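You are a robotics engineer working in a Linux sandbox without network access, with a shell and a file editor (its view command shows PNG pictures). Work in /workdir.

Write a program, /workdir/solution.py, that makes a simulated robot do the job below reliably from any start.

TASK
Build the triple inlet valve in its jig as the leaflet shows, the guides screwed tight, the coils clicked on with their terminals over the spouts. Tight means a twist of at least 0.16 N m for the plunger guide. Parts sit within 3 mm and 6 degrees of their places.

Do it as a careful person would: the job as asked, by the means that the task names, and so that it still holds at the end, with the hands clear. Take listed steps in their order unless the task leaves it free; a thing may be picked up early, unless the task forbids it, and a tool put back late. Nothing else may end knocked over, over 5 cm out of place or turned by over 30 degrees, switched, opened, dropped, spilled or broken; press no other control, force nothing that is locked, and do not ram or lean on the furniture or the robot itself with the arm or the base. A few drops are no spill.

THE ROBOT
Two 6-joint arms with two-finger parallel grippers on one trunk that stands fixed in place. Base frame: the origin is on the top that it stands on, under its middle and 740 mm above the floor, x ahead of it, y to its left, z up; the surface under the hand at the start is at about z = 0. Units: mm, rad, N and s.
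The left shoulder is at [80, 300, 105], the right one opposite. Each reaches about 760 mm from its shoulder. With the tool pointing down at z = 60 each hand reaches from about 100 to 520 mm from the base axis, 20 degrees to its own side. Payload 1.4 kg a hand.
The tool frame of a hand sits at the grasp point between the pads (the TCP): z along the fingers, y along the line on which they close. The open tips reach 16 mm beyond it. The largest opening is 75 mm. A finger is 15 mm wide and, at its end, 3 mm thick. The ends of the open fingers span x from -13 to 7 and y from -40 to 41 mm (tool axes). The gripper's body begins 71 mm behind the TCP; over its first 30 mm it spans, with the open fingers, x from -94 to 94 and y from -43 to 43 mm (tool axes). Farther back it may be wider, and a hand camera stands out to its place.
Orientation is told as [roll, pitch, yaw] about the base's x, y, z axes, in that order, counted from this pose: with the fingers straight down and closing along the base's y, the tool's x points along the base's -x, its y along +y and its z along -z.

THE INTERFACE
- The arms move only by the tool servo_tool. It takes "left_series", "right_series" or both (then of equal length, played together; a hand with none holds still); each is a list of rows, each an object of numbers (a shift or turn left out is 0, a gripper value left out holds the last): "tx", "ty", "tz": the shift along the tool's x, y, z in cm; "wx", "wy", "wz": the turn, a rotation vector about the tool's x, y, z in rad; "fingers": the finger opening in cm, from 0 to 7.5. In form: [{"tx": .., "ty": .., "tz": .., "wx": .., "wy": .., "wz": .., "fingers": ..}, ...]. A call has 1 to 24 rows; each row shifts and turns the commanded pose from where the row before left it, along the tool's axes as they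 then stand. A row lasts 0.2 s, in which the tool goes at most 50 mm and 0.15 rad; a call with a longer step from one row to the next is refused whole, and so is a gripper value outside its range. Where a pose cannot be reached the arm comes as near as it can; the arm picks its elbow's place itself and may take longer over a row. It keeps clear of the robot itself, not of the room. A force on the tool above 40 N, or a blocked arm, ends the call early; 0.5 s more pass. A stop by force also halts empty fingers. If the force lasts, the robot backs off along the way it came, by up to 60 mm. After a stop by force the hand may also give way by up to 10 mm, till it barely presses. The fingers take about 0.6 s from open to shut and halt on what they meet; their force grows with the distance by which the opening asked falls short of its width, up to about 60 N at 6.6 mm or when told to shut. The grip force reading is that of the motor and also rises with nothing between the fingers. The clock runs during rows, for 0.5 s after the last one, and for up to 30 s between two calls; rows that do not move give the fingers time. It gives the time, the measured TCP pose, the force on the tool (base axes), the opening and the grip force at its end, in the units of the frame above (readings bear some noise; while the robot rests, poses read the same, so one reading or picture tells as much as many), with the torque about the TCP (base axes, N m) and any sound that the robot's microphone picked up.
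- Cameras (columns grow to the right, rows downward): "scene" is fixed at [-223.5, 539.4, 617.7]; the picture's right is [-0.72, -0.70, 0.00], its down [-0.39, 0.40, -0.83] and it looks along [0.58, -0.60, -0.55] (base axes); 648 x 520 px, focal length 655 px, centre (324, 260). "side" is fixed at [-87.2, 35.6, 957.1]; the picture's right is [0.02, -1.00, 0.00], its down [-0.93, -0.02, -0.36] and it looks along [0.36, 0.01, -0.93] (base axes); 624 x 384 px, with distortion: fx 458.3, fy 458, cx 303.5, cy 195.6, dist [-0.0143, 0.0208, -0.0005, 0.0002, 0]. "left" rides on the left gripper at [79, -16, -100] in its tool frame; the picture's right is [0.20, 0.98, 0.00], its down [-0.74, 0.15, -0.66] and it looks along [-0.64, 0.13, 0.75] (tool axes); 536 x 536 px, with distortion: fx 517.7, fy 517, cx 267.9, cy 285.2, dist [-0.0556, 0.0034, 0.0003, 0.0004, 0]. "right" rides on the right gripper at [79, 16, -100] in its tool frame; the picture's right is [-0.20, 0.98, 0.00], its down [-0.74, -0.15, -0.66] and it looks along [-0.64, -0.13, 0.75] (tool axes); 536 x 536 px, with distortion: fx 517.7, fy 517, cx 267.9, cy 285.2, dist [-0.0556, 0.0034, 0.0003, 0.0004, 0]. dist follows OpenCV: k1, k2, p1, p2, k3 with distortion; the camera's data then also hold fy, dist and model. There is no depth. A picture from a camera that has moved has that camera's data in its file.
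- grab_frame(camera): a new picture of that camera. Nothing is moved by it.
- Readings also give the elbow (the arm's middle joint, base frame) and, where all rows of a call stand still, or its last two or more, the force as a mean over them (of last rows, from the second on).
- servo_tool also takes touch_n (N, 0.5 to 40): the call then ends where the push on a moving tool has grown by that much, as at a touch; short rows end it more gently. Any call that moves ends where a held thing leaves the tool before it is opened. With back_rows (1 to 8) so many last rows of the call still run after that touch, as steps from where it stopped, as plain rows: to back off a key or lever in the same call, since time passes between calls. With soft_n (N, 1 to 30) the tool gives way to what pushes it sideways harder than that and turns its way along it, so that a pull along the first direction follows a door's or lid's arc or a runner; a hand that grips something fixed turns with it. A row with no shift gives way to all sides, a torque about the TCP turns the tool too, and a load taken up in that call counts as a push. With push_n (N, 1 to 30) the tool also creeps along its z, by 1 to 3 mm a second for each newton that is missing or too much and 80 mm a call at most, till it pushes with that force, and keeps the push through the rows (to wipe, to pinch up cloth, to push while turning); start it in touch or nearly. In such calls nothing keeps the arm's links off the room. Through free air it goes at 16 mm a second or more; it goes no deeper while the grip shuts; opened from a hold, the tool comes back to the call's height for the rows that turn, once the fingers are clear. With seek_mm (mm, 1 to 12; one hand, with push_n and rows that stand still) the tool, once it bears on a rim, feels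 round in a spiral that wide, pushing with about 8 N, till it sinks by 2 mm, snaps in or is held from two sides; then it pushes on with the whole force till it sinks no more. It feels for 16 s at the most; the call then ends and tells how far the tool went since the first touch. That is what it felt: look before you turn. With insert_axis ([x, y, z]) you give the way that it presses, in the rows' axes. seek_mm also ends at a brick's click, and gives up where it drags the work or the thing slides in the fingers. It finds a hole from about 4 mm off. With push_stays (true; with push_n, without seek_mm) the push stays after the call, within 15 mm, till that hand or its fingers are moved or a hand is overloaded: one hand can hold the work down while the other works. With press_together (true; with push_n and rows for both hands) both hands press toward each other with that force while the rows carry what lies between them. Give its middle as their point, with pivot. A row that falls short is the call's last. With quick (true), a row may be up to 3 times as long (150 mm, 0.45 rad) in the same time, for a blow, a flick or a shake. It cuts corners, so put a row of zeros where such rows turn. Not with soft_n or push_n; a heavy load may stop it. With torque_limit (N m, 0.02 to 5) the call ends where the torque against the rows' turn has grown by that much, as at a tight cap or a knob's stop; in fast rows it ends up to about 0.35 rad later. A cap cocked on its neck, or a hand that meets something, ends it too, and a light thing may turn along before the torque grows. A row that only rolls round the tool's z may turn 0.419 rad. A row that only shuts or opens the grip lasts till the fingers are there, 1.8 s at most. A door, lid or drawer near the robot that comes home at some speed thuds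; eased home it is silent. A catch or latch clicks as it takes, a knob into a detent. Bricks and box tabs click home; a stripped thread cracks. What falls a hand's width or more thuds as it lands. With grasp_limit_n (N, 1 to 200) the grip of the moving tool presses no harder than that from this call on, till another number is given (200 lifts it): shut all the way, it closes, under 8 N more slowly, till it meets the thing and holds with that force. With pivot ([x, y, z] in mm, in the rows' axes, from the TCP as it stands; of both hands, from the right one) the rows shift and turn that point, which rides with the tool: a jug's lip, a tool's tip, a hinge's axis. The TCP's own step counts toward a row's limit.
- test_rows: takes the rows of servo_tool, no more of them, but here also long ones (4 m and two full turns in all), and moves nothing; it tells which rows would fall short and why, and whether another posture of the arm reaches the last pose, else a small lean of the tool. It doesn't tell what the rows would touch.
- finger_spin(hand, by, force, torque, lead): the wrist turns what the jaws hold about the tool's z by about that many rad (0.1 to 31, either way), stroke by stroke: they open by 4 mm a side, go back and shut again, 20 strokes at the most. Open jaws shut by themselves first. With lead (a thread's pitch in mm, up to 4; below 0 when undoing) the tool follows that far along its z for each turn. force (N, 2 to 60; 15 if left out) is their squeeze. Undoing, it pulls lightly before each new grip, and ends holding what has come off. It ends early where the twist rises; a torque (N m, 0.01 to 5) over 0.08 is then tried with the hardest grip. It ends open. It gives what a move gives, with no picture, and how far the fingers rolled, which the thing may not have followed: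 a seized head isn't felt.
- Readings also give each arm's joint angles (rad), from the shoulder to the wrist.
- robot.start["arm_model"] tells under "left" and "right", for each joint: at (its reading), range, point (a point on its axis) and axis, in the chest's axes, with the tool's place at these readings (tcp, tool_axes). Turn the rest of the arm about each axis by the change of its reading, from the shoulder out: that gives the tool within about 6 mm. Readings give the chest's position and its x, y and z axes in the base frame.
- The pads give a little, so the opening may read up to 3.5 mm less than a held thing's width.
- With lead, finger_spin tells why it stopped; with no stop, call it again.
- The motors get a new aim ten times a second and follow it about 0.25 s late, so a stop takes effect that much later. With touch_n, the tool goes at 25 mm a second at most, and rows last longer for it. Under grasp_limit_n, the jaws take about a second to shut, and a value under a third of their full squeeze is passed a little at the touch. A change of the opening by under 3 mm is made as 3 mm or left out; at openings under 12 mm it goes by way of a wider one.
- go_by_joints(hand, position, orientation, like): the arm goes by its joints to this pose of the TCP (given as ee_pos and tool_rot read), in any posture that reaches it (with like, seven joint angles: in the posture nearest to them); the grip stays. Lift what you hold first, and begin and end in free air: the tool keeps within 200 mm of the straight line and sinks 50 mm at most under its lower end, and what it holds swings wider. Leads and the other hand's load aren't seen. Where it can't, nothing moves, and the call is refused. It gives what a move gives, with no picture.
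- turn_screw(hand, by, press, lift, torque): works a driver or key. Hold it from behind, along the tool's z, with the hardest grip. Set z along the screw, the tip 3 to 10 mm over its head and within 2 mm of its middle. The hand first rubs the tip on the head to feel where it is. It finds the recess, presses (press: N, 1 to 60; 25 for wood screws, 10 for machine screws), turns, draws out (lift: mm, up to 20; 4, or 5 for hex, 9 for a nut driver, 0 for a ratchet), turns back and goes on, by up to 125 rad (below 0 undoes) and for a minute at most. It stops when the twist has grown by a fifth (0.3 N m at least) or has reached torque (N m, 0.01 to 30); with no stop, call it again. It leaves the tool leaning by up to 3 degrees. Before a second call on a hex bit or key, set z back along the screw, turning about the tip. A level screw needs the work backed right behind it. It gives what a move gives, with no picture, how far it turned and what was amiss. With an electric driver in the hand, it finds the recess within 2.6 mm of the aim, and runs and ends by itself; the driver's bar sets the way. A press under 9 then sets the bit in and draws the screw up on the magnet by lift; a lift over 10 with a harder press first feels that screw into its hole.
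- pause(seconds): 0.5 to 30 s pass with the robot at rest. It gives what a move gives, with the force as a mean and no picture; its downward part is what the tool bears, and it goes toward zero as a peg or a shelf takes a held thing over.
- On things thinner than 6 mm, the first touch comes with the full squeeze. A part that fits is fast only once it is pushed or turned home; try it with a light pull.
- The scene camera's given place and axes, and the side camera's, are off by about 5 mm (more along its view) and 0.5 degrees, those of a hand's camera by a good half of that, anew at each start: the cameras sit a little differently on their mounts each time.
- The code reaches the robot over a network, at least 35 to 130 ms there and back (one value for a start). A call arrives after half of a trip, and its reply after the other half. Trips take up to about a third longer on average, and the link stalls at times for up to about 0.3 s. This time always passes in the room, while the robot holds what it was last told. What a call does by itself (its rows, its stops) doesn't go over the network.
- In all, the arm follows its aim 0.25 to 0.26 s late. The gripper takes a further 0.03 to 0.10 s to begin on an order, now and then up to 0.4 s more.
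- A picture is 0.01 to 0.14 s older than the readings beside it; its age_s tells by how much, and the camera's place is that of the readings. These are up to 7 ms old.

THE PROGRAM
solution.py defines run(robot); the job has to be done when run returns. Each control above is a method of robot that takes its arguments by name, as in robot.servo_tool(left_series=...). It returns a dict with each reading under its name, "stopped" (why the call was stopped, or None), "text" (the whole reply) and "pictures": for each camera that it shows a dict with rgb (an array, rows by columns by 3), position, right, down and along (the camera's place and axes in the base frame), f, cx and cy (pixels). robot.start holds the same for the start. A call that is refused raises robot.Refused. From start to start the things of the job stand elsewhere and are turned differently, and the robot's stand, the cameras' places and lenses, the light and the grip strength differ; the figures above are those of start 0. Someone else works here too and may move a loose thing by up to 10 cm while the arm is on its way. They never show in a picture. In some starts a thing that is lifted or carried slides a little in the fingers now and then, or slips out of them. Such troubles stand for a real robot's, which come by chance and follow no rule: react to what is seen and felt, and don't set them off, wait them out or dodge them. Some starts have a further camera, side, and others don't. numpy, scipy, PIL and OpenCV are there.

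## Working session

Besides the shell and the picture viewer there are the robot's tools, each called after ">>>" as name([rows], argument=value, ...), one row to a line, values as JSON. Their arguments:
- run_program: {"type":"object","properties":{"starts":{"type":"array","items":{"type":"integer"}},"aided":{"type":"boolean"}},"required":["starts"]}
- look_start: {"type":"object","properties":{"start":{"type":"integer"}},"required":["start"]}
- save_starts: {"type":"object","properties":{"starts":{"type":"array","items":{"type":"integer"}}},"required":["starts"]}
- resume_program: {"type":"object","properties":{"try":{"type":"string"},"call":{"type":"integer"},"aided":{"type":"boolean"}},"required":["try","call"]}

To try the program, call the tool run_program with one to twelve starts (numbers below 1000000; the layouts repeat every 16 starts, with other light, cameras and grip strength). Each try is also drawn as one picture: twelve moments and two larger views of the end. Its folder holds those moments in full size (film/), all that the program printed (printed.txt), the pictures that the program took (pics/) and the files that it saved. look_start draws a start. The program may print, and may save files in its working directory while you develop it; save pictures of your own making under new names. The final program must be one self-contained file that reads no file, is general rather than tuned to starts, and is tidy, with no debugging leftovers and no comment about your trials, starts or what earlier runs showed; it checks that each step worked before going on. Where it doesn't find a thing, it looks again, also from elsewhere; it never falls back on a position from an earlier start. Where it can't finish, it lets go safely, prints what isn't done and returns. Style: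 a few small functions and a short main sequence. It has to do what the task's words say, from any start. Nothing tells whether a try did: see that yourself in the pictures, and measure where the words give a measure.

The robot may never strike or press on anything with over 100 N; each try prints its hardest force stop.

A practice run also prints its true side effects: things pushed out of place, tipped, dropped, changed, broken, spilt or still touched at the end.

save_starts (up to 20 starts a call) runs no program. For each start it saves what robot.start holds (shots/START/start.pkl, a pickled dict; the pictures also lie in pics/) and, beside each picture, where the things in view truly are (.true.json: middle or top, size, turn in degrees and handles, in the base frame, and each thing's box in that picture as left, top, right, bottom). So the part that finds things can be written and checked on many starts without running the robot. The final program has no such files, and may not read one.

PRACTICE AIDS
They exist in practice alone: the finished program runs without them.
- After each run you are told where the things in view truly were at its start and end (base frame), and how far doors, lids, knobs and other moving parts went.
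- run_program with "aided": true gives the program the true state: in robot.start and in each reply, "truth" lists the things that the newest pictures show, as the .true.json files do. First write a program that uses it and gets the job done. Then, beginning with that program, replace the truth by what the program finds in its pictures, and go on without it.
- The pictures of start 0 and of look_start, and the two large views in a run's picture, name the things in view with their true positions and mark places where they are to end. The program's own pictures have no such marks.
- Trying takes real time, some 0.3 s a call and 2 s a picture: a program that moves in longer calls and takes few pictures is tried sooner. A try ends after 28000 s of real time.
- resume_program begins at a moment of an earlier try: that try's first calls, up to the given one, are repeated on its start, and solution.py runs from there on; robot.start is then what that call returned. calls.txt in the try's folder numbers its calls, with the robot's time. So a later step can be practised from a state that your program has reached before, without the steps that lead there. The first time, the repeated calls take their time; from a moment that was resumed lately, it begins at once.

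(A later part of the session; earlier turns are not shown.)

```bash
cd /workdir; sed -n '430,700p' runs/047_start451/log.txt | grep -v "test_rows ok" | cut -c1-150
```

```text
[ 332   670s]    glide [ 301. -102.  111.] err (1.0 1.1 -0.9 -0.0 0.0 -0.0) F [0.5, -0.7, -1.4]
[ 332   670s] confirm right plunger@[ 300. -102.   59.]
[ 333   671s]    see jig ok s=0.81  (-0.1 0.2 0.4 0.0 -0.0 0.1)
[ 333   671s]    see valve bod ok s=0.70  (-0.2 -0.1 0.5 0.0 -0.0 0.0)
[ 333   671s]    see diaphragm ok s=0.74  (0.2 -1.4 2.9 0.1 0.0 -0.0)
[ 333   671s]    see plunger ok s=0.73  (-0.4 -0.1 0.5 0.0 -0.0 0.0)
[ 333   671s]     offset [ 0.13 -0.3  -0.01] yaw 45.0
[ 333   671s] STEP fit_plunger (55.0,)
[ 333   671s] CHECKPOINT fit_plunger
[ 333   671s] find_parts
[ 333   671s] fetch plunger@[ 270. -267.   20.]
[ 333   671s]  pick right plunger@[ 270. -267.   20.]
[ 333   671s]   reach_for right plunger@[ 270. -267.   20.]
[ 334   673s]      fingers 21.0 -> 21.2 0.1 crept [ 0.21  0.17 -0.4 ]
[ 337   677s]      see rack ok s=0.61  (0.6 0.1 0.1 0.0 -0.1 0.1)
[ 337   677s]      see plunger ok s=0.57  (0.1 0.2 -0.4 0.0 -0.1 -0.0)
[ 338   678s]      glide [ 271. -267.   57.] err (0.1 0.0 0.8 -0.0 -0.1 -0.0) F [-0.6, -0.2, 1.7]
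[ 339   679s]      see rack ok s=0.62  (-0.1 0.3 -0.5 0.0 0.0 0.0)
[ 339   679s]      see plunger ok s=0.52  (-0.0 -0.0 -0.2 -0.1 -0.0 0.0)
[ 340   680s]      glide [ 271. -267.   38.] err (-0.0 -0.2 0.8 0.0 -0.2 -0.1) F [0.4, 0.4, 1.2]
[ 340   680s]   close_on right plunger@[ 270. -267.   20.]
[ 341   681s]      see rack ok s=0.64  (0.4 0.1 -0.2 0.0 -0.1 -0.0)
[ 341   681s]      see plunger ok s=0.70  (-0.4 -0.1 0.4 -0.1 0.0 0.0)
[ 341   681s]      settle (-0.1 -0.3 0.8 0.1 -0.2 -0.1) -> (-0.1 -0.3 0.8 0.1 -0.2 -0.1) 0
[ 342   684s]      fingers 0 -> 5.2 21.6 crept [0.05 0.01 0.3 ]
[ 343   687s]     glide [ 270. -267.   72.] err (-0.1 0.1 -0.1 0.0 -0.2 0.0) F [0.1, -0.5, -2.2]
[ 344   688s]     see plunger* ok s=0.58  (0.1 0.1 0.0 0.1 -0.1 0.0)
[ 344   688s] insert right 9.2
[ 347   696s]    see plunger* ok s=0.62  (0.1 -0.1 -0.1 -0.0 0.1 0.0)
[ 347   696s]    see jig ok s=0.86  (-0.3 -0.1 -0.5 -0.1 0.1 -0.0)
[ 347   697s]    see valve bod ok s=0.67  (0.1 -0.0 -0.0 0.0 0.0 0.0)
[ 347   697s]    see diaphragm ok s=0.66  (-0.1 -0.8 1.7 0.0 0.0 -0.0)
[ 348   699s]    glide [300. -47.  91.] err (-0.4 -0.5 -0.6 -0.0 -0.0 -0.0) F [0.8, 0.5, 1.3]
[ 349   700s]    see plunger* ok s=0.67  (-0.3 0.1 0.4 0.2 0.0 0.0)
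[ 349   700s]    see jig ok s=0.84  (0.2 0.6 -0.5 0.1 -0.0 0.0)
[ 349   700s]    see valve bod ok s=0.67  (0.0 0.1 -0.2 0.0 0.0 0.1)
[ 349   700s]    see diaphragm ok s=0.69  (-0.2 -0.9 1.8 0.0 0.0 -0.0)
[ 349   700s]     offset [-0.56 -1.   12.77] yaw -0.1
[ 352   706s]    settle (-0.6 -1.0 1.1 -0.0 0.1 -0.1) -> (-0.1 -0.1 0.4 0.0 0.1 -0.4) 3
[ 353   708s]    see plunger* ok s=0.67  (-0.3 0.0 0.4 0.1 -0.0 0.0)
[ 353   708s]    see jig ok s=0.85  (0.0 0.1 -0.1 0.0 -0.0 0.0)
[ 353   708s]    see valve bod ok s=0.66  (0.1 -0.0 0.0 0.1 0.0 0.1)
[ 353   708s]    see diaphragm ok s=0.71  (-0.2 -0.9 1.9 0.0 0.0 -0.0)
[ 353   708s]     offset [-0.24 -0.19 12.14] yaw -0.5
[ 354   711s]    glide [300. -47.  84.] err (0.1 0.0 1.2 0.2 0.1 -0.5) F [1.2, 1.1, 1.8]
[ 354   711s]     offset [0.11 0.13 7.39] yaw -0.5
[ 355   713s]    glide [300. -47.  78.] err (-0.1 -0.5 -0.2 -0.1 0.3 -0.3) F [-0.8, -1.1, 1.7]
[ 355   713s]     offset [-0.29 -0.58 -0.18] yaw -0.3
[ 356   714s]    see plunger* ok s=0.70  (-0.3 -0.0 0.4 0.0 0.0 0.0)
[ 356   714s]    see jig ok s=0.85  (0.0 0.2 -0.4 0.0 0.0 -0.1)
[ 356   714s]    see valve bod ok s=0.67  (0.0 0.0 -0.2 0.1 0.0 -0.0)
[ 356   714s]    see diaphragm ok s=0.69  (-0.3 -1.4 2.4 0.0 0.0 -0.0)
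[ 356   714s]     offset [-0.25 -0.65  0.02] yaw -0.2
[ 356   714s] let_go right 33.1
[ 357   717s]    fingers 15 -> 15.3 0.1 crept [-0.04 -0.04  0.3 ]
[ 358   719s]    glide [300. -47. 111.] err (-0.2 0.4 -2.9 0.0 0.0 0.0) F [-1.5, -2.0, -2.9]
[ 358   719s] confirm right plunger@[300. -47.  59.]
[ 359   720s]    see jig ok s=0.85  (-0.4 0.1 -0.1 0.0 0.0 -0.0)
[ 359   720s]    see valve bod ok s=0.69  (0.0 0.0 0.0 0.0 -0.0 0.1)
[ 359   720s]    see diaphragm ok s=0.72  (-0.3 -1.2 2.4 0.1 0.0 0.0)
[ 359   720s]    see plunger ok s=0.78  (-0.6 -0.3 0.6 0.0 -0.0 -0.0)
[ 359   720s]     offset [ 0.09 -0.35 -0.01] yaw 44.9
[ 359   720s] STEP fit_guide (-55.0,)
[ 359   720s] CHECKPOINT fit_guide
[ 359   720s] find_parts
[ 359   720s] stand_up plunger guide@[208.  13.  20.]
[ 359   721s]  fetch plunger guide@[208.  13.  20.]
[ 359   721s]   pick right plunger guide@[208.  13.  20.]
[ 359   721s]    reach_for right plunger guide@[208.  13.  20.]
[ 360   724s]       fingers 52.0 -> 52.4 0.0 crept [0.19 0.21 0.09]
[ 366   729s]       see plunger g ok s=0.51  (-0.2 0.5 -1.0 0.1 -0.1 0.4)
[ 368   731s]       glide [216.  16.  61.] err (-0.2 -0.4 -0.3 -0.1 0.0 -0.1) F [0.2, -1.8, 0.5]
[ 369   732s]       see plunger g ok s=0.60  (-0.2 -0.0 -0.7 0.0 -0.0 -0.2)
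[ 371   734s]       glide [216.  16.  28.] err (-0.2 -1.2 0.5 -0.2 -0.0 0.2) F [0.6, -0.3, 1.8]
[ 371   734s]    close_on right plunger guide@[208.  13.  20.]
[ 372   736s]       see plunger g ok s=0.58  (0.3 0.5 -0.0 0.1 0.3 0.0)
[ 372   736s]       settle (-0.2 -0.7 0.6 -0.3 0.2 0.1) -> (-0.2 -0.7 0.6 -0.3 0.2 0.1) 0
[ 373   737s]       fingers 0 -> 36.2 25.9 crept [0.09 0.05 0.04]
[ 375   742s]      glide [216.  15.  76.] err (0.0 -0.2 -1.2 -0.4 0.1 -0.0) F [0.6, -2.8, -3.4]
[ 376   744s]      see plunger g* ok s=0.55  (0.2 -0.0 0.6 0.1 0.4 0.2)
[ 376   744s]  set_down right
[ 379   753s]     see plunger g* ok s=0.56  (0.4 -0.1 0.1 -0.0 -0.1 0.0)
[ 379   753s]     see jig out of view
[ 380   756s]     glide [319. 156.  31.] err (-0.2 -0.6 -0.1 0.4 0.0 0.0) F [-0.4, -0.2, 1.3]
[ 381   758s]     glide [319. 156.  22.] err (0.3 1.6 2.5 0.6 -0.0 0.0) F [-0.2, -1.7, 1.4]
[ 381   758s]   let_go right 54.6
[ 382   759s]      fingers 46 -> 46.3 0.1 crept [-0.06 -0.1   0.29]
[ 383   760s]      glide [319. 157.  79.] err (0.5 0.7 -3.3 -0.0 0.0 0.0) F [-0.3, 0.1, -2.4]
[ 383   760s] fetch plunger guide@[324. 156.  26.]
[ 383   760s]  pick right plunger guide@[324. 156.  26.]
[ 383   760s]   reach_for right plunger guide@[324. 156.  26.]
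[ 384   762s]      fingers 35.5 -> 35.3 0.1 crept [0.09 0.22 1.7 ]
[ 387   766s]      see plunger g NO s=0.05  (-8.4 -12.2 0.0 -0.1 0.0 -0.0)
[ 387   766s]    !! TROUBLE in reach_for : the plunger guide is not where it was
[ 387   766s]   !! TROUBLE in pick : the plunger guide is not where it was
[ 387   766s]  !! TROUBLE in fetch : the plunger guide is not where it was
[ 387   766s] free_hands
[ 388   767s]    fingers 75 -> 75.1 0.1 crept [-1.21 -1.18 -0.08]
[ 390   769s]    fingers 75 -> 75.1 0.1 crept [1.63 4.78 5.94]
[ 390   769s] find_parts
[ 390   769s]  comb_table
[ 390   769s]   search_at
[ 394   780s]      see jig out of view
[ 394   780s]      see rack out of view
[ 394   780s]      see leaflet out of view
[ 394   780s]      see plunger g ok s=0.59  (0.0 0.0 -0.4 -0.1 -0.0 -0.0)
[ 394   780s]    identify plunger guide [306.  96.   0.] True 0.6s ['0.59@0:-0', '0.32@1:-25', '0.32@1:-24', '0.25@1:-3', '0.22@1:-69', '0.17@1:156']
[ 394   781s] stand_up plunger guide@[ 439. -504.   20.]
[ 394   782s]  fetch plunger guide@[ 439. -504.   20.]
[ 394   782s]   pick right plunger guide@[ 439. -504.   20.]
[ 394   782s]    reach_for right plunger guide@[ 439. -504.   20.]
[ 395   784s]       fingers 52.0 -> 52.0 0.1 crept [ 0.12 -0.11 -0.19]
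[ 399   792s]       see plunger g ok s=0.56  (0.3 1.4 -1.2 0.1 -0.1 0.2)
[ 400   794s]       glide [ 441. -512.   61.] err (1.0 0.4 0.5 0.1 0.1 0.0) F [0.6, 0.0, 2.0]
[ 401   795s]       see plunger g ok s=0.56  (-0.4 0.3 -0.3 0.0 0.0 -0.2)
[ 402   797s]       glide [ 441. -512.   28.] err (1.9 0.0 3.0 -0.1 -0.0 0.2) F [0.1, -0.4, 2.6]
[ 402   797s]    close_on right plunger guide@[ 438. -504.   20.]
[ 403   798s]       see plunger g ok s=0.57  (0.0 0.4 0.2 0.0 0.4 -0.1)
[ 404   800s]       settle (2.3 0.1 2.8 0.2 0.1 0.3) -> (-0.4 -0.0 -0.5 -0.0 0.2 0.1) 1
[ 405   802s]       fingers 0 -> 36.4 20.7 crept [-0.37  0.01 -0.09]
[ 406   806s]      glide [ 440. -512.   75.] err (-1.1 0.0 -4.3 0.2 0.6 -0.1) F [1.2, -1.3, -1.6]
[ 407   807s]      see plunger g* ok s=0.61  (0.5 -0.1 0.9 -0.2 0.2 -0.2)
[ 407   807s]  set_down right
[ 414   822s]     see plunger g* ok s=0.54  (0.6 -0.1 0.0 -0.1 -0.5 0.0)
[ 414   822s]     see jig out of view
[ 416   825s]     glide [194. 100.  30.] err (0.1 -1.0 -0.3 0.6 0.0 0.1) F [0.1, -1.0, 1.6]
[ 418   827s]     glide [194. 100.  22.] err (0.2 -0.1 -0.4 0.2 0.0 0.2) F [1.1, -3.1, 0.1]
[ 418   827s]   let_go right 54.6
[ 419   829s]      fingers 46 -> 46.4 0.1 crept [ 0.   -0.05 -0.01]
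[ 421   830s]      glide [195.  99.  76.] err (0.4 -1.2 -2.3 -0.4 -0.0 -0.0) F [0.3, 0.4, -2.4]
[ 421   830s] fetch plunger guide@[198.  99.  26.]
[ 421   831s]  pick right plunger guide@[198.  99.  26.]
[ 421   831s]   reach_for right plunger guide@[198.  99.  26.]
[ 422   831s]      fingers 35.5 -> 35.5 0.0 crept [ 0.48  0.08 -0.16]
[ 425   839s]      see plunger g ok s=0.55  (-5.6 0.4 -0.2 0.0 0.0 0.0)
[ 426   841s]      glide [193. 100.  73.] err (1.6 0.6 1.1 -0.2 0.0 0.0) F [2.7, 4.8, 0.9]
[ 427   842s]      see plunger g ok s=0.57  (1.0 0.1 0.6 0.1 0.0 -0.0)
[ 428   844s]      glide [194. 100.  33.] err (-0.1 -0.6 -0.3 -0.2 0.1 0.1) F [0.2, 0.5, 1.1]
[ 428   844s]   close_on right plunger guide@[193. 100.  26.]
[ 429   845s]      see plunger g ok s=0.58  (-0.5 0.0 -0.2 0.1 0.2 0.0)
[ 429   845s]      settle (0.4 -0.6 -0.2 -0.2 -0.1 0.1) -> (0.4 -0.6 -0.2 -0.2 -0.1 0.1) 0
[ 430   848s]      fingers 0 -> 19.3 31.5 crept [0.07 0.17 0.23]
[ 431   851s]     glide [194.  99.  87.] err (1.2 -0.8 -2.4 -0.2 0.1 -0.2) F [-2.1, -4.4, -2.6]
[ 432   853s]     see plunger g* ok s=0.61  (0.1 0.1 -0.0 0.3 0.2 -0.0)
[ 432   853s] insert right 35
[ 435   862s]    see plunger g* ok s=0.58  (0.2 -0.1 -0.3 0.0 0.0 0.0)
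[ 435   862s]    see jig ok s=0.80  (0.5 0.1 0.1 0.0 -0.1 -0.1)
[ 435   862s]    see valve bod ok s=0.67  (-0.1 -0.1 -0.0 -0.0 -0.1 -0.3)
[ 435   862s]    see plunger out of view
[ 435   862s]    see diaphragm ok s=0.70  (0.6 -1.1 2.6 0.1 0.0 -0.0)
[ 436   865s]    glide [ 301. -156.  112.] err (1.2 -0.8 0.0 -0.1 -0.1 0.1) F [3.0, 0.8, 0.9]
[ 437   866s]    see plunger g* ok s=0.56  (0.1 -0.1 -0.2 -0.0 0.0 0.0)
[ 437   866s]    see jig ok s=0.78  (0.2 0.1 0.2 0.0 -0.0 -0.0)
[ 437   866s]    see valve bod ok s=0.70  (-0.0 -0.1 0.0 -0.0 -0.0 -0.0)
[ 437   866s]    see plunger out of view
[ 437   867s]    see diaphragm ok s=0.67  (0.5 -0.7 1.9 0.0 0.0 0.0)
[ 437   867s]     offset [ 1.2  -0.96 38.86] yaw 0.1
[ 439   871s]    settle (1.2 -1.0 1.4 -0.1 -0.0 0.1) -> (0.1 0.0 0.2 0.0 0.4 -0.3) 2
[ 440   872s]    see plunger g* ok s=0.59  (0.1 -0.1 -0.2 -0.0 0.0 0.0)
[ 440   872s]    see jig ok s=0.78  (-0.4 -0.7 -0.2 -0.1 0.1 0.1)
[ 440   872s]    see valve bod ok s=0.71  (-0.1 -0.2 -0.1 -0.1 0.1 0.1)
[ 440   872s]    see plunger out of view
[ 440   872s]    see diaphragm ok s=0.66  (0.6 -0.7 2.3 0.0 0.0 0.0)
[ 440   872s]     offset [ 0.4   0.6  37.76] yaw -0.4
[ 444   878s]    settle (0.4 0.6 0.3 0.2 0.2 -0.4) -> (-0.2 0.2 0.8 0.0 0.4 -0.5) 4
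[ 445   880s]    see plunger g* ok s=0.58  (0.1 -0.1 -0.2 -0.0 -0.0 0.0)
[ 445   880s]    see jig ok s=0.76  (0.3 0.3 0.1 -0.0 -0.0 0.0)
[ 445   880s]    see valve bod ok s=0.70  (0.1 0.1 -0.1 -0.1 0.0 -0.0)
[ 445   880s]    see plunger out of view
[ 445   880s]    see diaphragm ok s=0.64  (0.5 -0.8 2.3 0.0 0.0 0.0)
[ 445   880s]     offset [-0.42 -0.07 38.19] yaw -0.5
[ 446   883s]    glide [ 301. -156.  105.] err (0.3 -0.8 0.4 -0.0 0.0 -0.3) F [3.6, 2.7, -0.6]
[ 446   883s]     offset [ 0.25 -0.85 32.41] yaw -0.3
[ 447   885s]    glide [ 301. -156.   97.] err (0.4 -0.9 -2.0 -0.2 0.3 -0.2) F [0.3, -0.4, 0.2]
[ 447   885s]     offset [ 0.2  -1.01 21.99] yaw -0.2
[ 448   887s]    glide [ 301. -156.   89.] err (0.2 -0.9 0.0 0.1 -0.2 -0.1) F [3.2, 1.6, 0.1]
[ 448   887s]     offset [ 0.27 -0.83 16.03] yaw -0.1
[ 449   890s]    glide [ 301. -156.   81.] err (-0.8 -1.6 -1.4 -0.1 0.2 -0.1) F [0.2, 1.1, 0.3]
[ 449   890s]     offset [-0.94 -1.68  6.59] yaw -0.1
[ 450   892s]    glide [ 301. -156.   73.] err (-2.0 -2.3 3.3 -0.3 0.3 -0.0) F [1.9, 0.9, 4.9]
[ 450   892s]     offset [-2.19 -2.52  3.33] yaw -0.0
[ 451   895s]    glide [ 301. -156.   70.] err (-2.0 -2.3 5.4 -0.3 0.3 -0.0) F [1.6, 1.3, 7.1]
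[ 451   895s]     offset [-2.16 -2.51  2.93] yaw -0.0
[ 452   899s]    glide [ 301. -156.   68.] err (-1.8 -2.2 7.9 -0.2 0.2 -0.0) F [1.5, 0.9, 9.3]
[ 452   899s]     offset [-1.87 -2.34  2.91] yaw -0.0
[ 453   900s]    see plunger g* ok s=0.58  (0.8 -0.4 -0.6 -0.4 -1.5 0.0)
[ 453   900s]    see jig ok s=0.79  (0.2 0.5 -0.5 0.0 0.1 -0.1)
[ 453   900s]    see valve bod ok s=0.70  (0.1 0.1 -0.5 -0.0 0.1 -0.1)
[ 453   900s]    see plunger out of view
[ 453   900s]    see diaphragm out of view
[ 453   900s]     offset [-1.26 -2.3   3.1 ] yaw 0.1
[ 454   906s]    glide [ 299. -159.  116.] err (1.8 1.4 0.7 0.2 -0.4 0.0) F [0.0, -0.7, -2.3]
[ 455   908s]    see plunger g* ok s=0.60  (0.3 -0.2 -0.3 -0.2 -0.6 0.0)
[ 455   908s]    see jig ok s=0.79  (-0.2 0.3 0.8 0.1 -0.0 0.0)
[ 455   908s]    see valve bod ok s=0.69  (-0.0 -0.1 0.5 -0.0 -0.0 -0.0)
[ 455   908s]    see plunger out of view
[ 455   908s]    see diaphragm ok s=0.67  (0.7 -0.8 2.3 0.0 0.0 0.0)
[ 456   910s]    glide [ 301. -156.  112.] err (1.2 -0.1 -1.2 -0.1 -0.1 -0.0) F [-2.7, -2.0, -1.8]
[ 457   912s]    see plunger g* ok s=0.60  (0.1 -0.0 0.0 -0.1 -0.2 -0.0)
[ 457   912s]    see jig ok s=0.76  (-0.6 -0.7 -0.1 -0.1 0.1 0.1)
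[ 457   912s]    see valve bod ok s=0.66  (-0.1 -0.1 0.0 -0.0 -0.0 0.1)
[ 457   912s]    see plunger out of view
[ 457   912s]    see diaphragm ok s=0.65  (0.5 -0.8 2.4 0.0 0.0 0.0)
[ 457   912s]     offset [ 1.73  0.37 37.94] yaw -0.2
[ 461   920s]    settle (1.7 0.4 0.4 0.1 -0.4 -0.1) -> (-0.0 0.2 -0.8 0.0 0.2 -0.4) 4
[ 462   922s]    see plunger g* ok s=0.60  (-0.0 0.0 0.1 -0.1 -0.1 -0.0)
[ 462   922s]    see jig ok s=0.76  (-0.3 -0.1 -0.2 -0.0 0.1 -0.1)
[ 462   922s]    see valve bod ok s=0.68  (-0.0 0.0 -0.1 -0.0 0.0 -0.0)
[ 462   922s]    see plunger out of view
[ 462   922s]    see diaphragm ok s=0.62  (0.6 -0.9 2.7 0.0 -0.0 0.0)
[ 462   922s]     offset [ 0.27  0.26 36.78] yaw -0.3
[ 462   922s]    settle (0.3 0.3 -0.7 0.1 0.1 -0.3) -> (0.3 0.3 -0.7 0.1 0.1 -0.3) 0
[ 463   924s]    see plunger g* ok s=0.61  (-0.0 0.0 0.1 -0.0 -0.0 -0.0)
[ 463   925s]    see jig ok s=0.76  (0.0 0.0 -0.1 -0.0 0.0 -0.0)
[ 463   925s]    see valve bod ok s=0.67  (0.0 0.0 -0.1 -0.0 -0.0 -0.0)
[ 463   925s]    see plunger out of view
[ 463   925s]    see diaphragm ok s=0.62  (0.7 -1.0 2.9 0.0 -0.0 -0.0)
[ 463   925s]     offset [ 0.27  0.25 36.8 ] yaw -0.3
[ 463   925s]    settle (0.3 0.2 -0.7 0.1 0.0 -0.3) -> (0.3 0.2 -0.7 0.1 0.0 -0.3) 0
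[ 464   927s]    see plunger g* ok s=0.60  (-0.0 0.0 0.1 -0.0 -0.0 -0.0)
[ 464   927s]    see jig ok s=0.76  (0.0 0.0 -0.0 -0.0 0.0 -0.0)
[ 464   928s]    see valve bod ok s=0.67  (0.0 0.0 -0.0 -0.0 0.0 -0.0)
[ 464   928s]    see plunger out of view
[ 464   928s]    see diaphragm ok s=0.62  (0.6 -1.1 3.0 0.0 -0.0 -0.0)
[ 464   928s]     offset [ 0.28  0.23 36.82] yaw -0.3
[ 464   928s]    settle (0.3 0.2 -0.7 0.1 0.0 -0.3) -> (0.3 0.2 -0.7 0.1 0.0 -0.3) 0
[ 465   931s]    glide [ 301. -156.  105.] err (0.2 -0.3 -0.5 0.1 0.0 -0.1) F [1.5, 0.9, 1.3]
[ 465   931s]     offset [ 0.15 -0.24 31.52] yaw -0.1
[ 466   934s]    glide [ 301. -156.   97.] err (-0.8 -0.9 -3.3 -0.1 0.4 -0.1) F [-2.5, -1.4, 0.2]
[ 466   934s]     offset [-1.01 -1.   20.69] yaw -0.1
[ 467   936s]    glide [ 301. -156.   89.] err (-0.7 -0.9 -0.2 -0.1 0.3 -0.1) F [0.9, 0.7, 1.3]
[ 467   936s]     offset [-0.92 -0.97 15.77] yaw -0.1
[ 468   939s]    glide [ 301. -156.   81.] err (0.0 -0.5 -0.1 -0.0 0.2 -0.1) F [-0.6, -0.1, 2.1]
[ 468   939s]     offset [-0.1  -0.54  7.86] yaw -0.1
[ 469   943s]    glide [ 301. -156.   73.] err (0.0 -0.6 2.6 0.0 0.1 -0.1) F [2.3, 2.3, 6.6]
[ 469   943s]     offset [-0.05 -0.55  2.65] yaw -0.1
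[ 470   946s]    glide [ 301. -156.   70.] err (0.0 -0.6 4.9 0.0 0.1 -0.1) F [1.6, 1.1, 6.4]
[ 470   946s]     offset [-0.03 -0.54  2.45] yaw -0.1
[ 471   949s]    glide [ 301. -156.   68.] err (-0.1 -0.6 7.3 0.1 -0.0 -0.1) F [3.0, 2.2, 9.2]
[ 471   949s]     offset [-0.06 -0.55  2.32] yaw -0.1
[ 472   951s]    see plunger g* ok s=0.59 WIDE (-0.3 0.1 -3.4 0.1 0.4 -0.0)
[ 472   951s]    see jig ok s=0.76  (0.5 0.3 -0.6 -0.0 0.0 -0.0)
[ 472   951s]    see valve bod ok s=0.70  (-0.2 -0.5 -0.5 0.0 0.0 -0.3)
[ 472   951s]    see plunger out of view
[ 472   951s]    see diaphragm out of view
[ 472   951s]     offset [ 0.07 -0.15 -0.79] yaw 0.2
[ 472   951s] let_go right 54.6
[ 473   954s]    fingers 29.5 -> 29.9 0.0 crept [-0.33 -0.19  0.9 ]
[ 474   957s]    glide [ 301. -157.  131.] err (1.3 1.3 0.3 -0.0 0.0 -0.0) F [-2.6, -2.2, -2.0]
[ 474   957s] confirm right plunger guide@[ 300. -157.   66.]
[ 475   958s]    see jig ok s=0.82  (-0.6 0.2 -0.1 -0.0 0.1 0.0)
[ 475   958s]    see valve bod ok s=0.68  (-0.0 -0.1 0.2 -0.0 -0.0 -0.2)
[ 475   958s]    see plunger out of view
[ 475   958s]    see diaphragm out of view
[ 475   958s]    see plunger g ok s=0.58  (-0.3 -0.1 0.2 0.0 0.1 -0.0)
[ 475   958s]     offset [ 0.08 -0.21 -0.01] yaw 45.1
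[ 475   958s] STEP screw_guide (-55.0,)
[ 475   958s] CHECKPOINT screw_guide
[ 475   958s] find_parts
```

```bash
cd /workdir; sed -n '917,1040p' runs/047_start451/log.txt | grep -v "test_rows ok\|see jig\|see valve" | cut -c1-150; sed -n '1095,1135p' runs/047_start451/log.txt | cut -c1-150
```

```text
[ 624  1512s] STEP fit_guide (55.0,)
[ 624  1512s] CHECKPOINT fit_guide
[ 624  1512s] find_parts
[ 624  1512s] stand_up plunger guide@[ 181. -193.   20.]
[ 624  1513s]  fetch plunger guide@[ 181. -193.   20.]
[ 624  1513s]   pick right plunger guide@[ 181. -193.   20.]
[ 624  1513s]    reach_for right plunger guide@[ 181. -193.   20.]
[ 625  1515s]       fingers 52.0 -> 51.8 0.2 crept [0.12 0.35 0.28]
[ 631  1521s]       see plunger g ok s=0.51  (-0.5 -0.1 -0.8 -0.0 0.0 0.2)
[ 633  1522s]       glide [ 194. -185.   61.] err (-1.8 -1.0 -1.8 -0.2 0.3 -0.2) F [-0.6, 0.7, 1.1]
[ 634  1524s]       see plunger g ok s=0.54  (-0.4 0.3 -1.4 0.0 0.0 -0.0)
[ 636  1525s]       glide [ 194. -185.   28.] err (-1.5 -1.0 -0.8 -0.2 0.3 -0.2) F [-0.3, 0.1, 0.4]
[ 636  1525s]    close_on right plunger guide@[ 181. -194.   20.]
[ 637  1527s]       see plunger g ok s=0.48  (-0.5 0.3 -1.0 0.0 0.1 0.2)
[ 639  1528s]       settle (-1.7 -0.9 -0.7 -0.2 0.3 -0.4) -> (0.3 0.3 0.7 0.4 -0.3 0.4) 2
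[ 640  1530s]       fingers 0 -> 36.5 20.8 crept [-0.13  0.3  -0.11]
[ 642  1534s]      glide [ 194. -184.   76.] err (0.1 0.6 0.2 0.3 -0.4 0.1) F [-0.1, 0.6, -1.9]
[ 643  1536s]      see plunger g* ok s=0.49  (-0.9 -0.1 -0.2 -0.2 1.0 -0.6)
[ 643  1536s]   set_down right
[ 645  1542s]      see plunger g* ok s=0.55  (-0.1 0.1 -0.1 0.0 0.1 0.1)
[ 646  1545s]      glide [ 341. -424.   37.] err (-3.9 0.3 -3.4 0.2 0.5 -0.0) F [-3.3, 1.3, -0.7]
[ 647  1548s]      glide [ 341. -424.   28.] err (-3.4 0.2 0.1 0.2 0.5 -0.0) F [-2.4, 1.1, 1.4]
[ 647  1548s]    let_go right 47.203759584
[ 648  1550s]       fingers 46 -> 46.4 0.0 crept [-0.42 -0.67  0.49]
[ 649  1552s]       glide [ 337. -424.   76.] err (-0.3 -0.2 0.2 0.0 0.0 0.0) F [-0.2, 0.7, -1.7]
[ 649  1552s]   pick right plunger guide@[ 325. -424.   20.]
[ 649  1552s]    reach_for right plunger guide@[ 325. -424.   20.]
[ 650  1553s]       fingers 52.0 -> 51.5 0.2 crept [ 0.04 -0.01 -0.4 ]
[ 653  1558s]       see plunger g ok s=0.55  (4.2 2.2 -0.5 -0.0 -0.0 -2.6)
[ 654  1560s]       glide [ 329. -426.   61.] err (-0.5 0.5 -1.0 0.5 0.3 0.4) F [0.4, 0.5, 1.9]
[ 655  1561s]       see plunger g ok s=0.58  (0.3 0.3 -0.8 -0.1 -0.1 -0.3)
[ 656  1562s]       glide [ 329. -426.   28.] err (-1.6 -0.0 -0.5 0.2 0.2 0.0) F [0.1, -0.2, 1.6]
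[ 656  1562s]    close_on right plunger guide@[ 321. -426.   20.]
[ 657  1564s]       see plunger g ok s=0.61  (-0.0 -1.6 -0.3 -0.0 0.2 0.3)
[ 659  1566s]       settle (-1.5 -1.7 -0.4 0.1 0.4 -0.3) -> (-0.8 0.2 -0.0 0.2 0.3 0.1) 2
[ 660  1568s]       fingers 0 -> 35.6 21.0 crept [0.16 0.02 0.01]
[ 661  1572s]      glide [ 328. -425.   75.] err (-0.6 0.1 0.2 -0.0 -0.1 0.0) F [0.6, -0.4, -2.2]
[ 662  1574s]      see plunger g* ok s=0.60  (0.7 0.4 -0.2 1.1 -0.3 1.2)
[ 662  1574s]  set_down right
[ 668  1587s]     see plunger g* ok s=0.54  (0.4 -0.1 0.1 -0.1 -0.1 -0.0)
[ 670  1590s]     glide [220. 124.  31.] err (0.0 1.9 1.3 0.4 0.0 0.0) F [0.1, 0.2, 0.9]
[ 672  1593s]     glide [220. 124.  22.] err (0.1 -0.1 0.2 0.3 0.0 0.0) F [0.6, 0.1, 0.7]
[ 672  1593s]   let_go right 54.6
[ 673  1595s]      fingers 46 -> 45.5 0.1 crept [-0.04 -0.17  0.39]
[ 675  1598s]      glide [220. 124.  77.] err (-0.7 2.7 -2.5 -0.3 0.0 0.1) F [-0.6, 0.3, -1.7]
[ 675  1598s] fetch plunger guide@[225. 124.  26.]
[ 675  1598s]  pick right plunger guide@[225. 124.  26.]
[ 675  1598s]   reach_for right plunger guide@[225. 124.  26.]
[ 676  1599s]      fingers 35.5 -> 35.3 0.1 crept [-0.02 -0.17  0.12]
[ 679  1605s]      see plunger g ok s=0.58  (-8.4 -1.2 0.2 -0.1 0.1 0.0)
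[ 680  1607s]      glide [216. 122.  74.] err (0.6 1.4 -1.8 -0.1 0.1 -0.0) F [2.1, 5.7, 0.7]
[ 681  1608s]      see plunger g ok s=0.57  (-0.3 0.1 0.7 -0.0 0.0 0.0)
[ 682  1609s]      glide [216. 122.  33.] err (0.2 0.8 -1.1 0.1 -0.0 0.0) F [0.7, 0.7, 1.0]
[ 682  1609s]   close_on right plunger guide@[217. 123.  26.]
[ 683  1610s]      see plunger g ok s=0.56  (-0.6 -0.5 -0.5 -0.1 0.1 -0.0)
[ 684  1611s]      settle (0.8 1.4 -0.7 0.2 -0.1 0.0) -> (-0.4 -0.6 -0.3 -0.2 0.2 -0.5) 1
[ 685  1614s]      fingers 0 -> 19.1 31.1 crept [0.03 0.14 1.09]
[ 686  1619s]     glide [216. 121.  89.] err (-0.4 1.1 -2.0 0.2 -0.0 0.0) F [-1.7, -4.6, -1.7]
[ 687  1620s]     see plunger g* ok s=0.62  (0.0 0.1 1.3 -0.0 -0.2 0.1)
[ 687  1620s] insert right 35
[ 690  1630s]    see plunger g* ok s=0.60  (-0.1 -0.4 0.6 0.1 -0.1 0.0)
[ 690  1630s]    see diaphragm NO s=0.24  (-0.6 -1.7 3.3 0.0 -0.0 -0.0)
[ 690  1630s]    see plunger NO s=0.01  (-0.0 0.0 0.0 -0.0 -0.0 0.0)
[ 691  1634s]    glide [300. -49. 113.] err (0.6 -0.4 0.5 -0.1 -0.1 -0.2) F [2.7, 2.3, 2.4]
[ 692  1636s]    see plunger g* ok s=0.60  (-0.2 -0.3 0.4 0.0 -0.0 0.0)
[ 692  1636s]    see diaphragm NO s=0.26  (-0.7 -1.9 3.1 0.0 -0.0 -0.0)
[ 692  1636s]    see plunger out of view
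[ 692  1636s]     offset [ 0.43 -0.9  39.52] yaw -0.4
[ 694  1640s]    settle (0.4 -0.9 2.0 -0.1 -0.0 -0.4) -> (0.1 -0.0 -0.6 -0.0 0.3 0.5) 2
[ 695  1642s]    see plunger g* ok s=0.60  (-0.1 -0.2 0.3 0.1 -0.0 0.0)
[ 695  1642s]    see diaphragm NO s=0.29 WIDE (1.6 -4.2 0.1 0.0 0.1 -0.0)
[ 695  1642s]    see plunger out of view
[ 695  1642s]     offset [-0.23  0.02 36.98] yaw 0.5
[ 696  1645s]    glide [300. -49. 106.] err (0.1 -0.5 2.0 -0.0 -0.0 0.2) F [1.7, 1.2, 1.5]
[ 696  1645s]     offset [ 0.09 -0.5  34.01] yaw 0.2
[ 697  1648s]    glide [300. -49.  98.] err (0.1 -0.4 1.0 0.1 -0.1 -0.0) F [0.2, 1.2, 1.2]
[ 697  1648s]     offset [ 0.16 -0.37 25.02] yaw -0.0
[ 698  1651s]    glide [300. -49.  90.] err (-0.7 -1.5 -1.9 -0.0 0.0 -0.0) F [-1.7, -1.8, 0.3]
[ 698  1651s]     offset [-0.73 -1.48 14.15] yaw -0.0
[ 699  1653s]    glide [300. -49.  82.] err (-0.2 -0.9 -0.3 -0.1 0.1 -0.1) F [-0.9, -1.7, 1.2]
[ 699  1653s]     offset [-0.24 -0.99  7.68] yaw -0.1
[ 700  1656s]    glide [300. -49.  74.] err (0.0 -0.3 0.1 0.1 -0.1 -0.0) F [0.1, -0.4, 1.8]
[ 700  1656s]     offset [ 0.1  -0.21  0.14] yaw -0.0
[ 701  1658s]    see plunger g* ok s=0.60  (0.0 0.1 -0.1 0.4 -0.1 -0.0)
[ 701  1658s]    see diaphragm out of view
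[ 701  1658s]    see plunger out of view
[ 701  1658s]     offset [ 0.22 -0.12  0.37] yaw -0.0
[ 701  1658s] let_go right 54.6
[ 702  1663s]    fingers 29.5 -> 30.1 0.2 crept [-0.   0.   0.4]
[ 703  1665s]    glide [300. -49. 129.] err (0.3 1.1 -0.9 0.2 -0.2 0.0) F [-2.2, -2.7, -1.8]
[ 703  1665s] confirm right plunger guide@[301. -47.  66.]
[ 704  1666s]    see diaphragm out of view
[ 704  1666s]    see plunger out of view
[ 704  1667s]    see plunger g ok s=0.55  (-0.0 -0.1 -0.6 -0.0 -0.1 0.0)
[ 704  1667s]     offset [-0.32  0.01 -0.01] yaw -30.0
[ 704  1667s] STEP screw_guide (55.0,)
[ 704  1667s] CHECKPOINT screw_guide
[ 704  1667s] find_parts
[ 704  1667s] screw_on plunger guide@[301. -47.  66.] valve body@[ 299. -102.   25.]
[ 750  1856s]     see valve bod ok s=0.55  (-0.1 -0.9 -0.2 -0.0 -0.1 -0.1)
[ 750  1857s]     see plunger g ok s=0.58  (0.3 -0.5 -0.1 -0.0 0.1 0.0)
[ 751  1858s]     settle (-1.3 1.0 -0.7 0.3 0.2 -0.3) -> (-0.2 0.0 -0.7 0.1 -0.0 0.4) 1
[ 752  1860s]     fingers 0 -> 19.1 32.3 crept [ 0.03 -0.04 -0.  ]
[ 752  1860s]     offset [ 0.52 54.83 27.39] yaw -29.8
[ 755  1900s]     >> servo_tool {'torque_limit': 0.15} stopped in row 6 (left hand): the torque grew by the amount asked; the commanded pose is now th
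[ 755  1900s]     swing [  90. -135.] False tq [-0.01, 0.02, 0.03] F [-0.4, 0.6, 0.4] 19.1
[ 755  1900s]  tighten left plunger guide@[301. -47.  60.]
[ 756  1903s]      swing [-111. -111.] True tq [-0.08, -0.04, 0.41] F [-2.3, 4.8, 0.4] 18.7
[ 757  1905s]    fingers 29.5 -> 29.9 0.1 crept [ 0.03 -0.    0.26]
[ 757  1905s]  !! TROUBLE in screw_on : the hand could not go where it should
[ 757  1905s] free_hands
[ 759  1909s]    fingers 75 -> 74.5 0.1 crept [ 0.34 -0.52  0.08]
[ 760  1910s]    fingers 75 -> 74.5 0.0 crept [-1.76  1.39 -0.39]
[ 760  1910s] find_parts
[ 760  1910s] screw_on plunger guide@[301. -47.  60.] valve body@[ 299. -102.   25.]
[ 760  1910s]  reach_for right plunger guide@[301. -47.  60.]
[ 761  1911s]     fingers 35.5 -> 35.5 0.1 crept [-0.73 -0.46  0.1 ]
[ 766  1925s]     see jig ok s=0.89  (0.0 0.2 -0.1 -0.0 -0.0 0.0)
[ 766  1925s]     see valve bod ok s=0.60  (0.3 0.4 0.1 -0.0 0.0 -0.1)
[ 766  1926s]     see plunger g ok s=0.54  (0.3 0.8 0.1 -0.0 -0.1 -0.0)
[ 767  1927s]     glide [301. -46. 108.] err (-0.5 0.7 1.4 0.2 0.2 0.0) F [0.3, 0.0, 0.9]
[ 768  1928s]     see jig ok s=0.90  (0.2 0.4 -0.3 0.0 -0.1 0.1)
[ 768  1928s]     see valve bod ok s=0.64  (0.0 0.2 -0.1 -0.0 0.0 0.1)
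[ 768  1929s]     see plunger g ok s=0.55  (-0.0 0.0 -0.1 0.1 -0.1 -0.0)
[ 769  1930s]     glide [301. -46.  67.] err (0.1 0.7 -0.2 0.1 0.4 -0.0) F [-0.1, 0.3, 1.6]
[ 770  1932s]    fingers 29.5 -> 29.5 0.1 crept [-0.13  0.34  0.09]
[ 771  1934s]     swing [150. 195.] True tq [0.0, -0.02, -0.03] F [1.5, 2.9, 0.5] 29.5
[ 771  1934s]  close_on right plunger guide@[301. -47.  60.] 1.1
[ 772  1936s]     see jig ok s=0.69  (-1.4 1.0 -0.7 0.1 0.2 0.2)
[ 772  1936s]     see valve bod ok s=0.48  (-0.3 0.2 0.4 0.0 0.4 0.3)
[ 772  1936s]     see plunger g ok s=0.61  (-0.2 -0.2 0.9 0.1 -0.1 0.0)
[ 775  1941s]     settle (2.7 0.6 -1.5 -0.3 -0.3 -0.5) -> (-0.1 0.3 1.0 0.1 0.2 -0.6) 3
[ 776  1944s]     fingers 0 -> 20.0 30.9 crept [ 0.06  0.08 -0.3 ]
[ 776  1944s]     offset [ 0.66 54.9  26.5 ] yaw -29.9
[ 778  1960s]     >> servo_tool {'torque_limit': 0.15} stopped in row 11 (right hand): the held thing left the tool; the commanded pose is now the mea
[ 778  1960s]     swing [195. -30.] False tq [0.0, -0.05, 0.02] F [-0.3, -0.4, -0.5] 0.0
[ 778  1960s]  tighten right plunger guide@[301. -47.  60.]
[ 779  1962s]      swing [60. 60.] True tq [0.01, -0.06, 0.03] F [5.7, 3.7, 3.6] 0.0
[ 780  1965s]      swing [58. 58.] True tq [-0.02, -0.01, 0.08] F [5.0, 3.5, 3.3] 0.0
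[ 781  1967s]      swing [55. 55.] True tq [-0.05, -0.07, 0.04] F [5.6, 4.8, 1.5] 0.0
```

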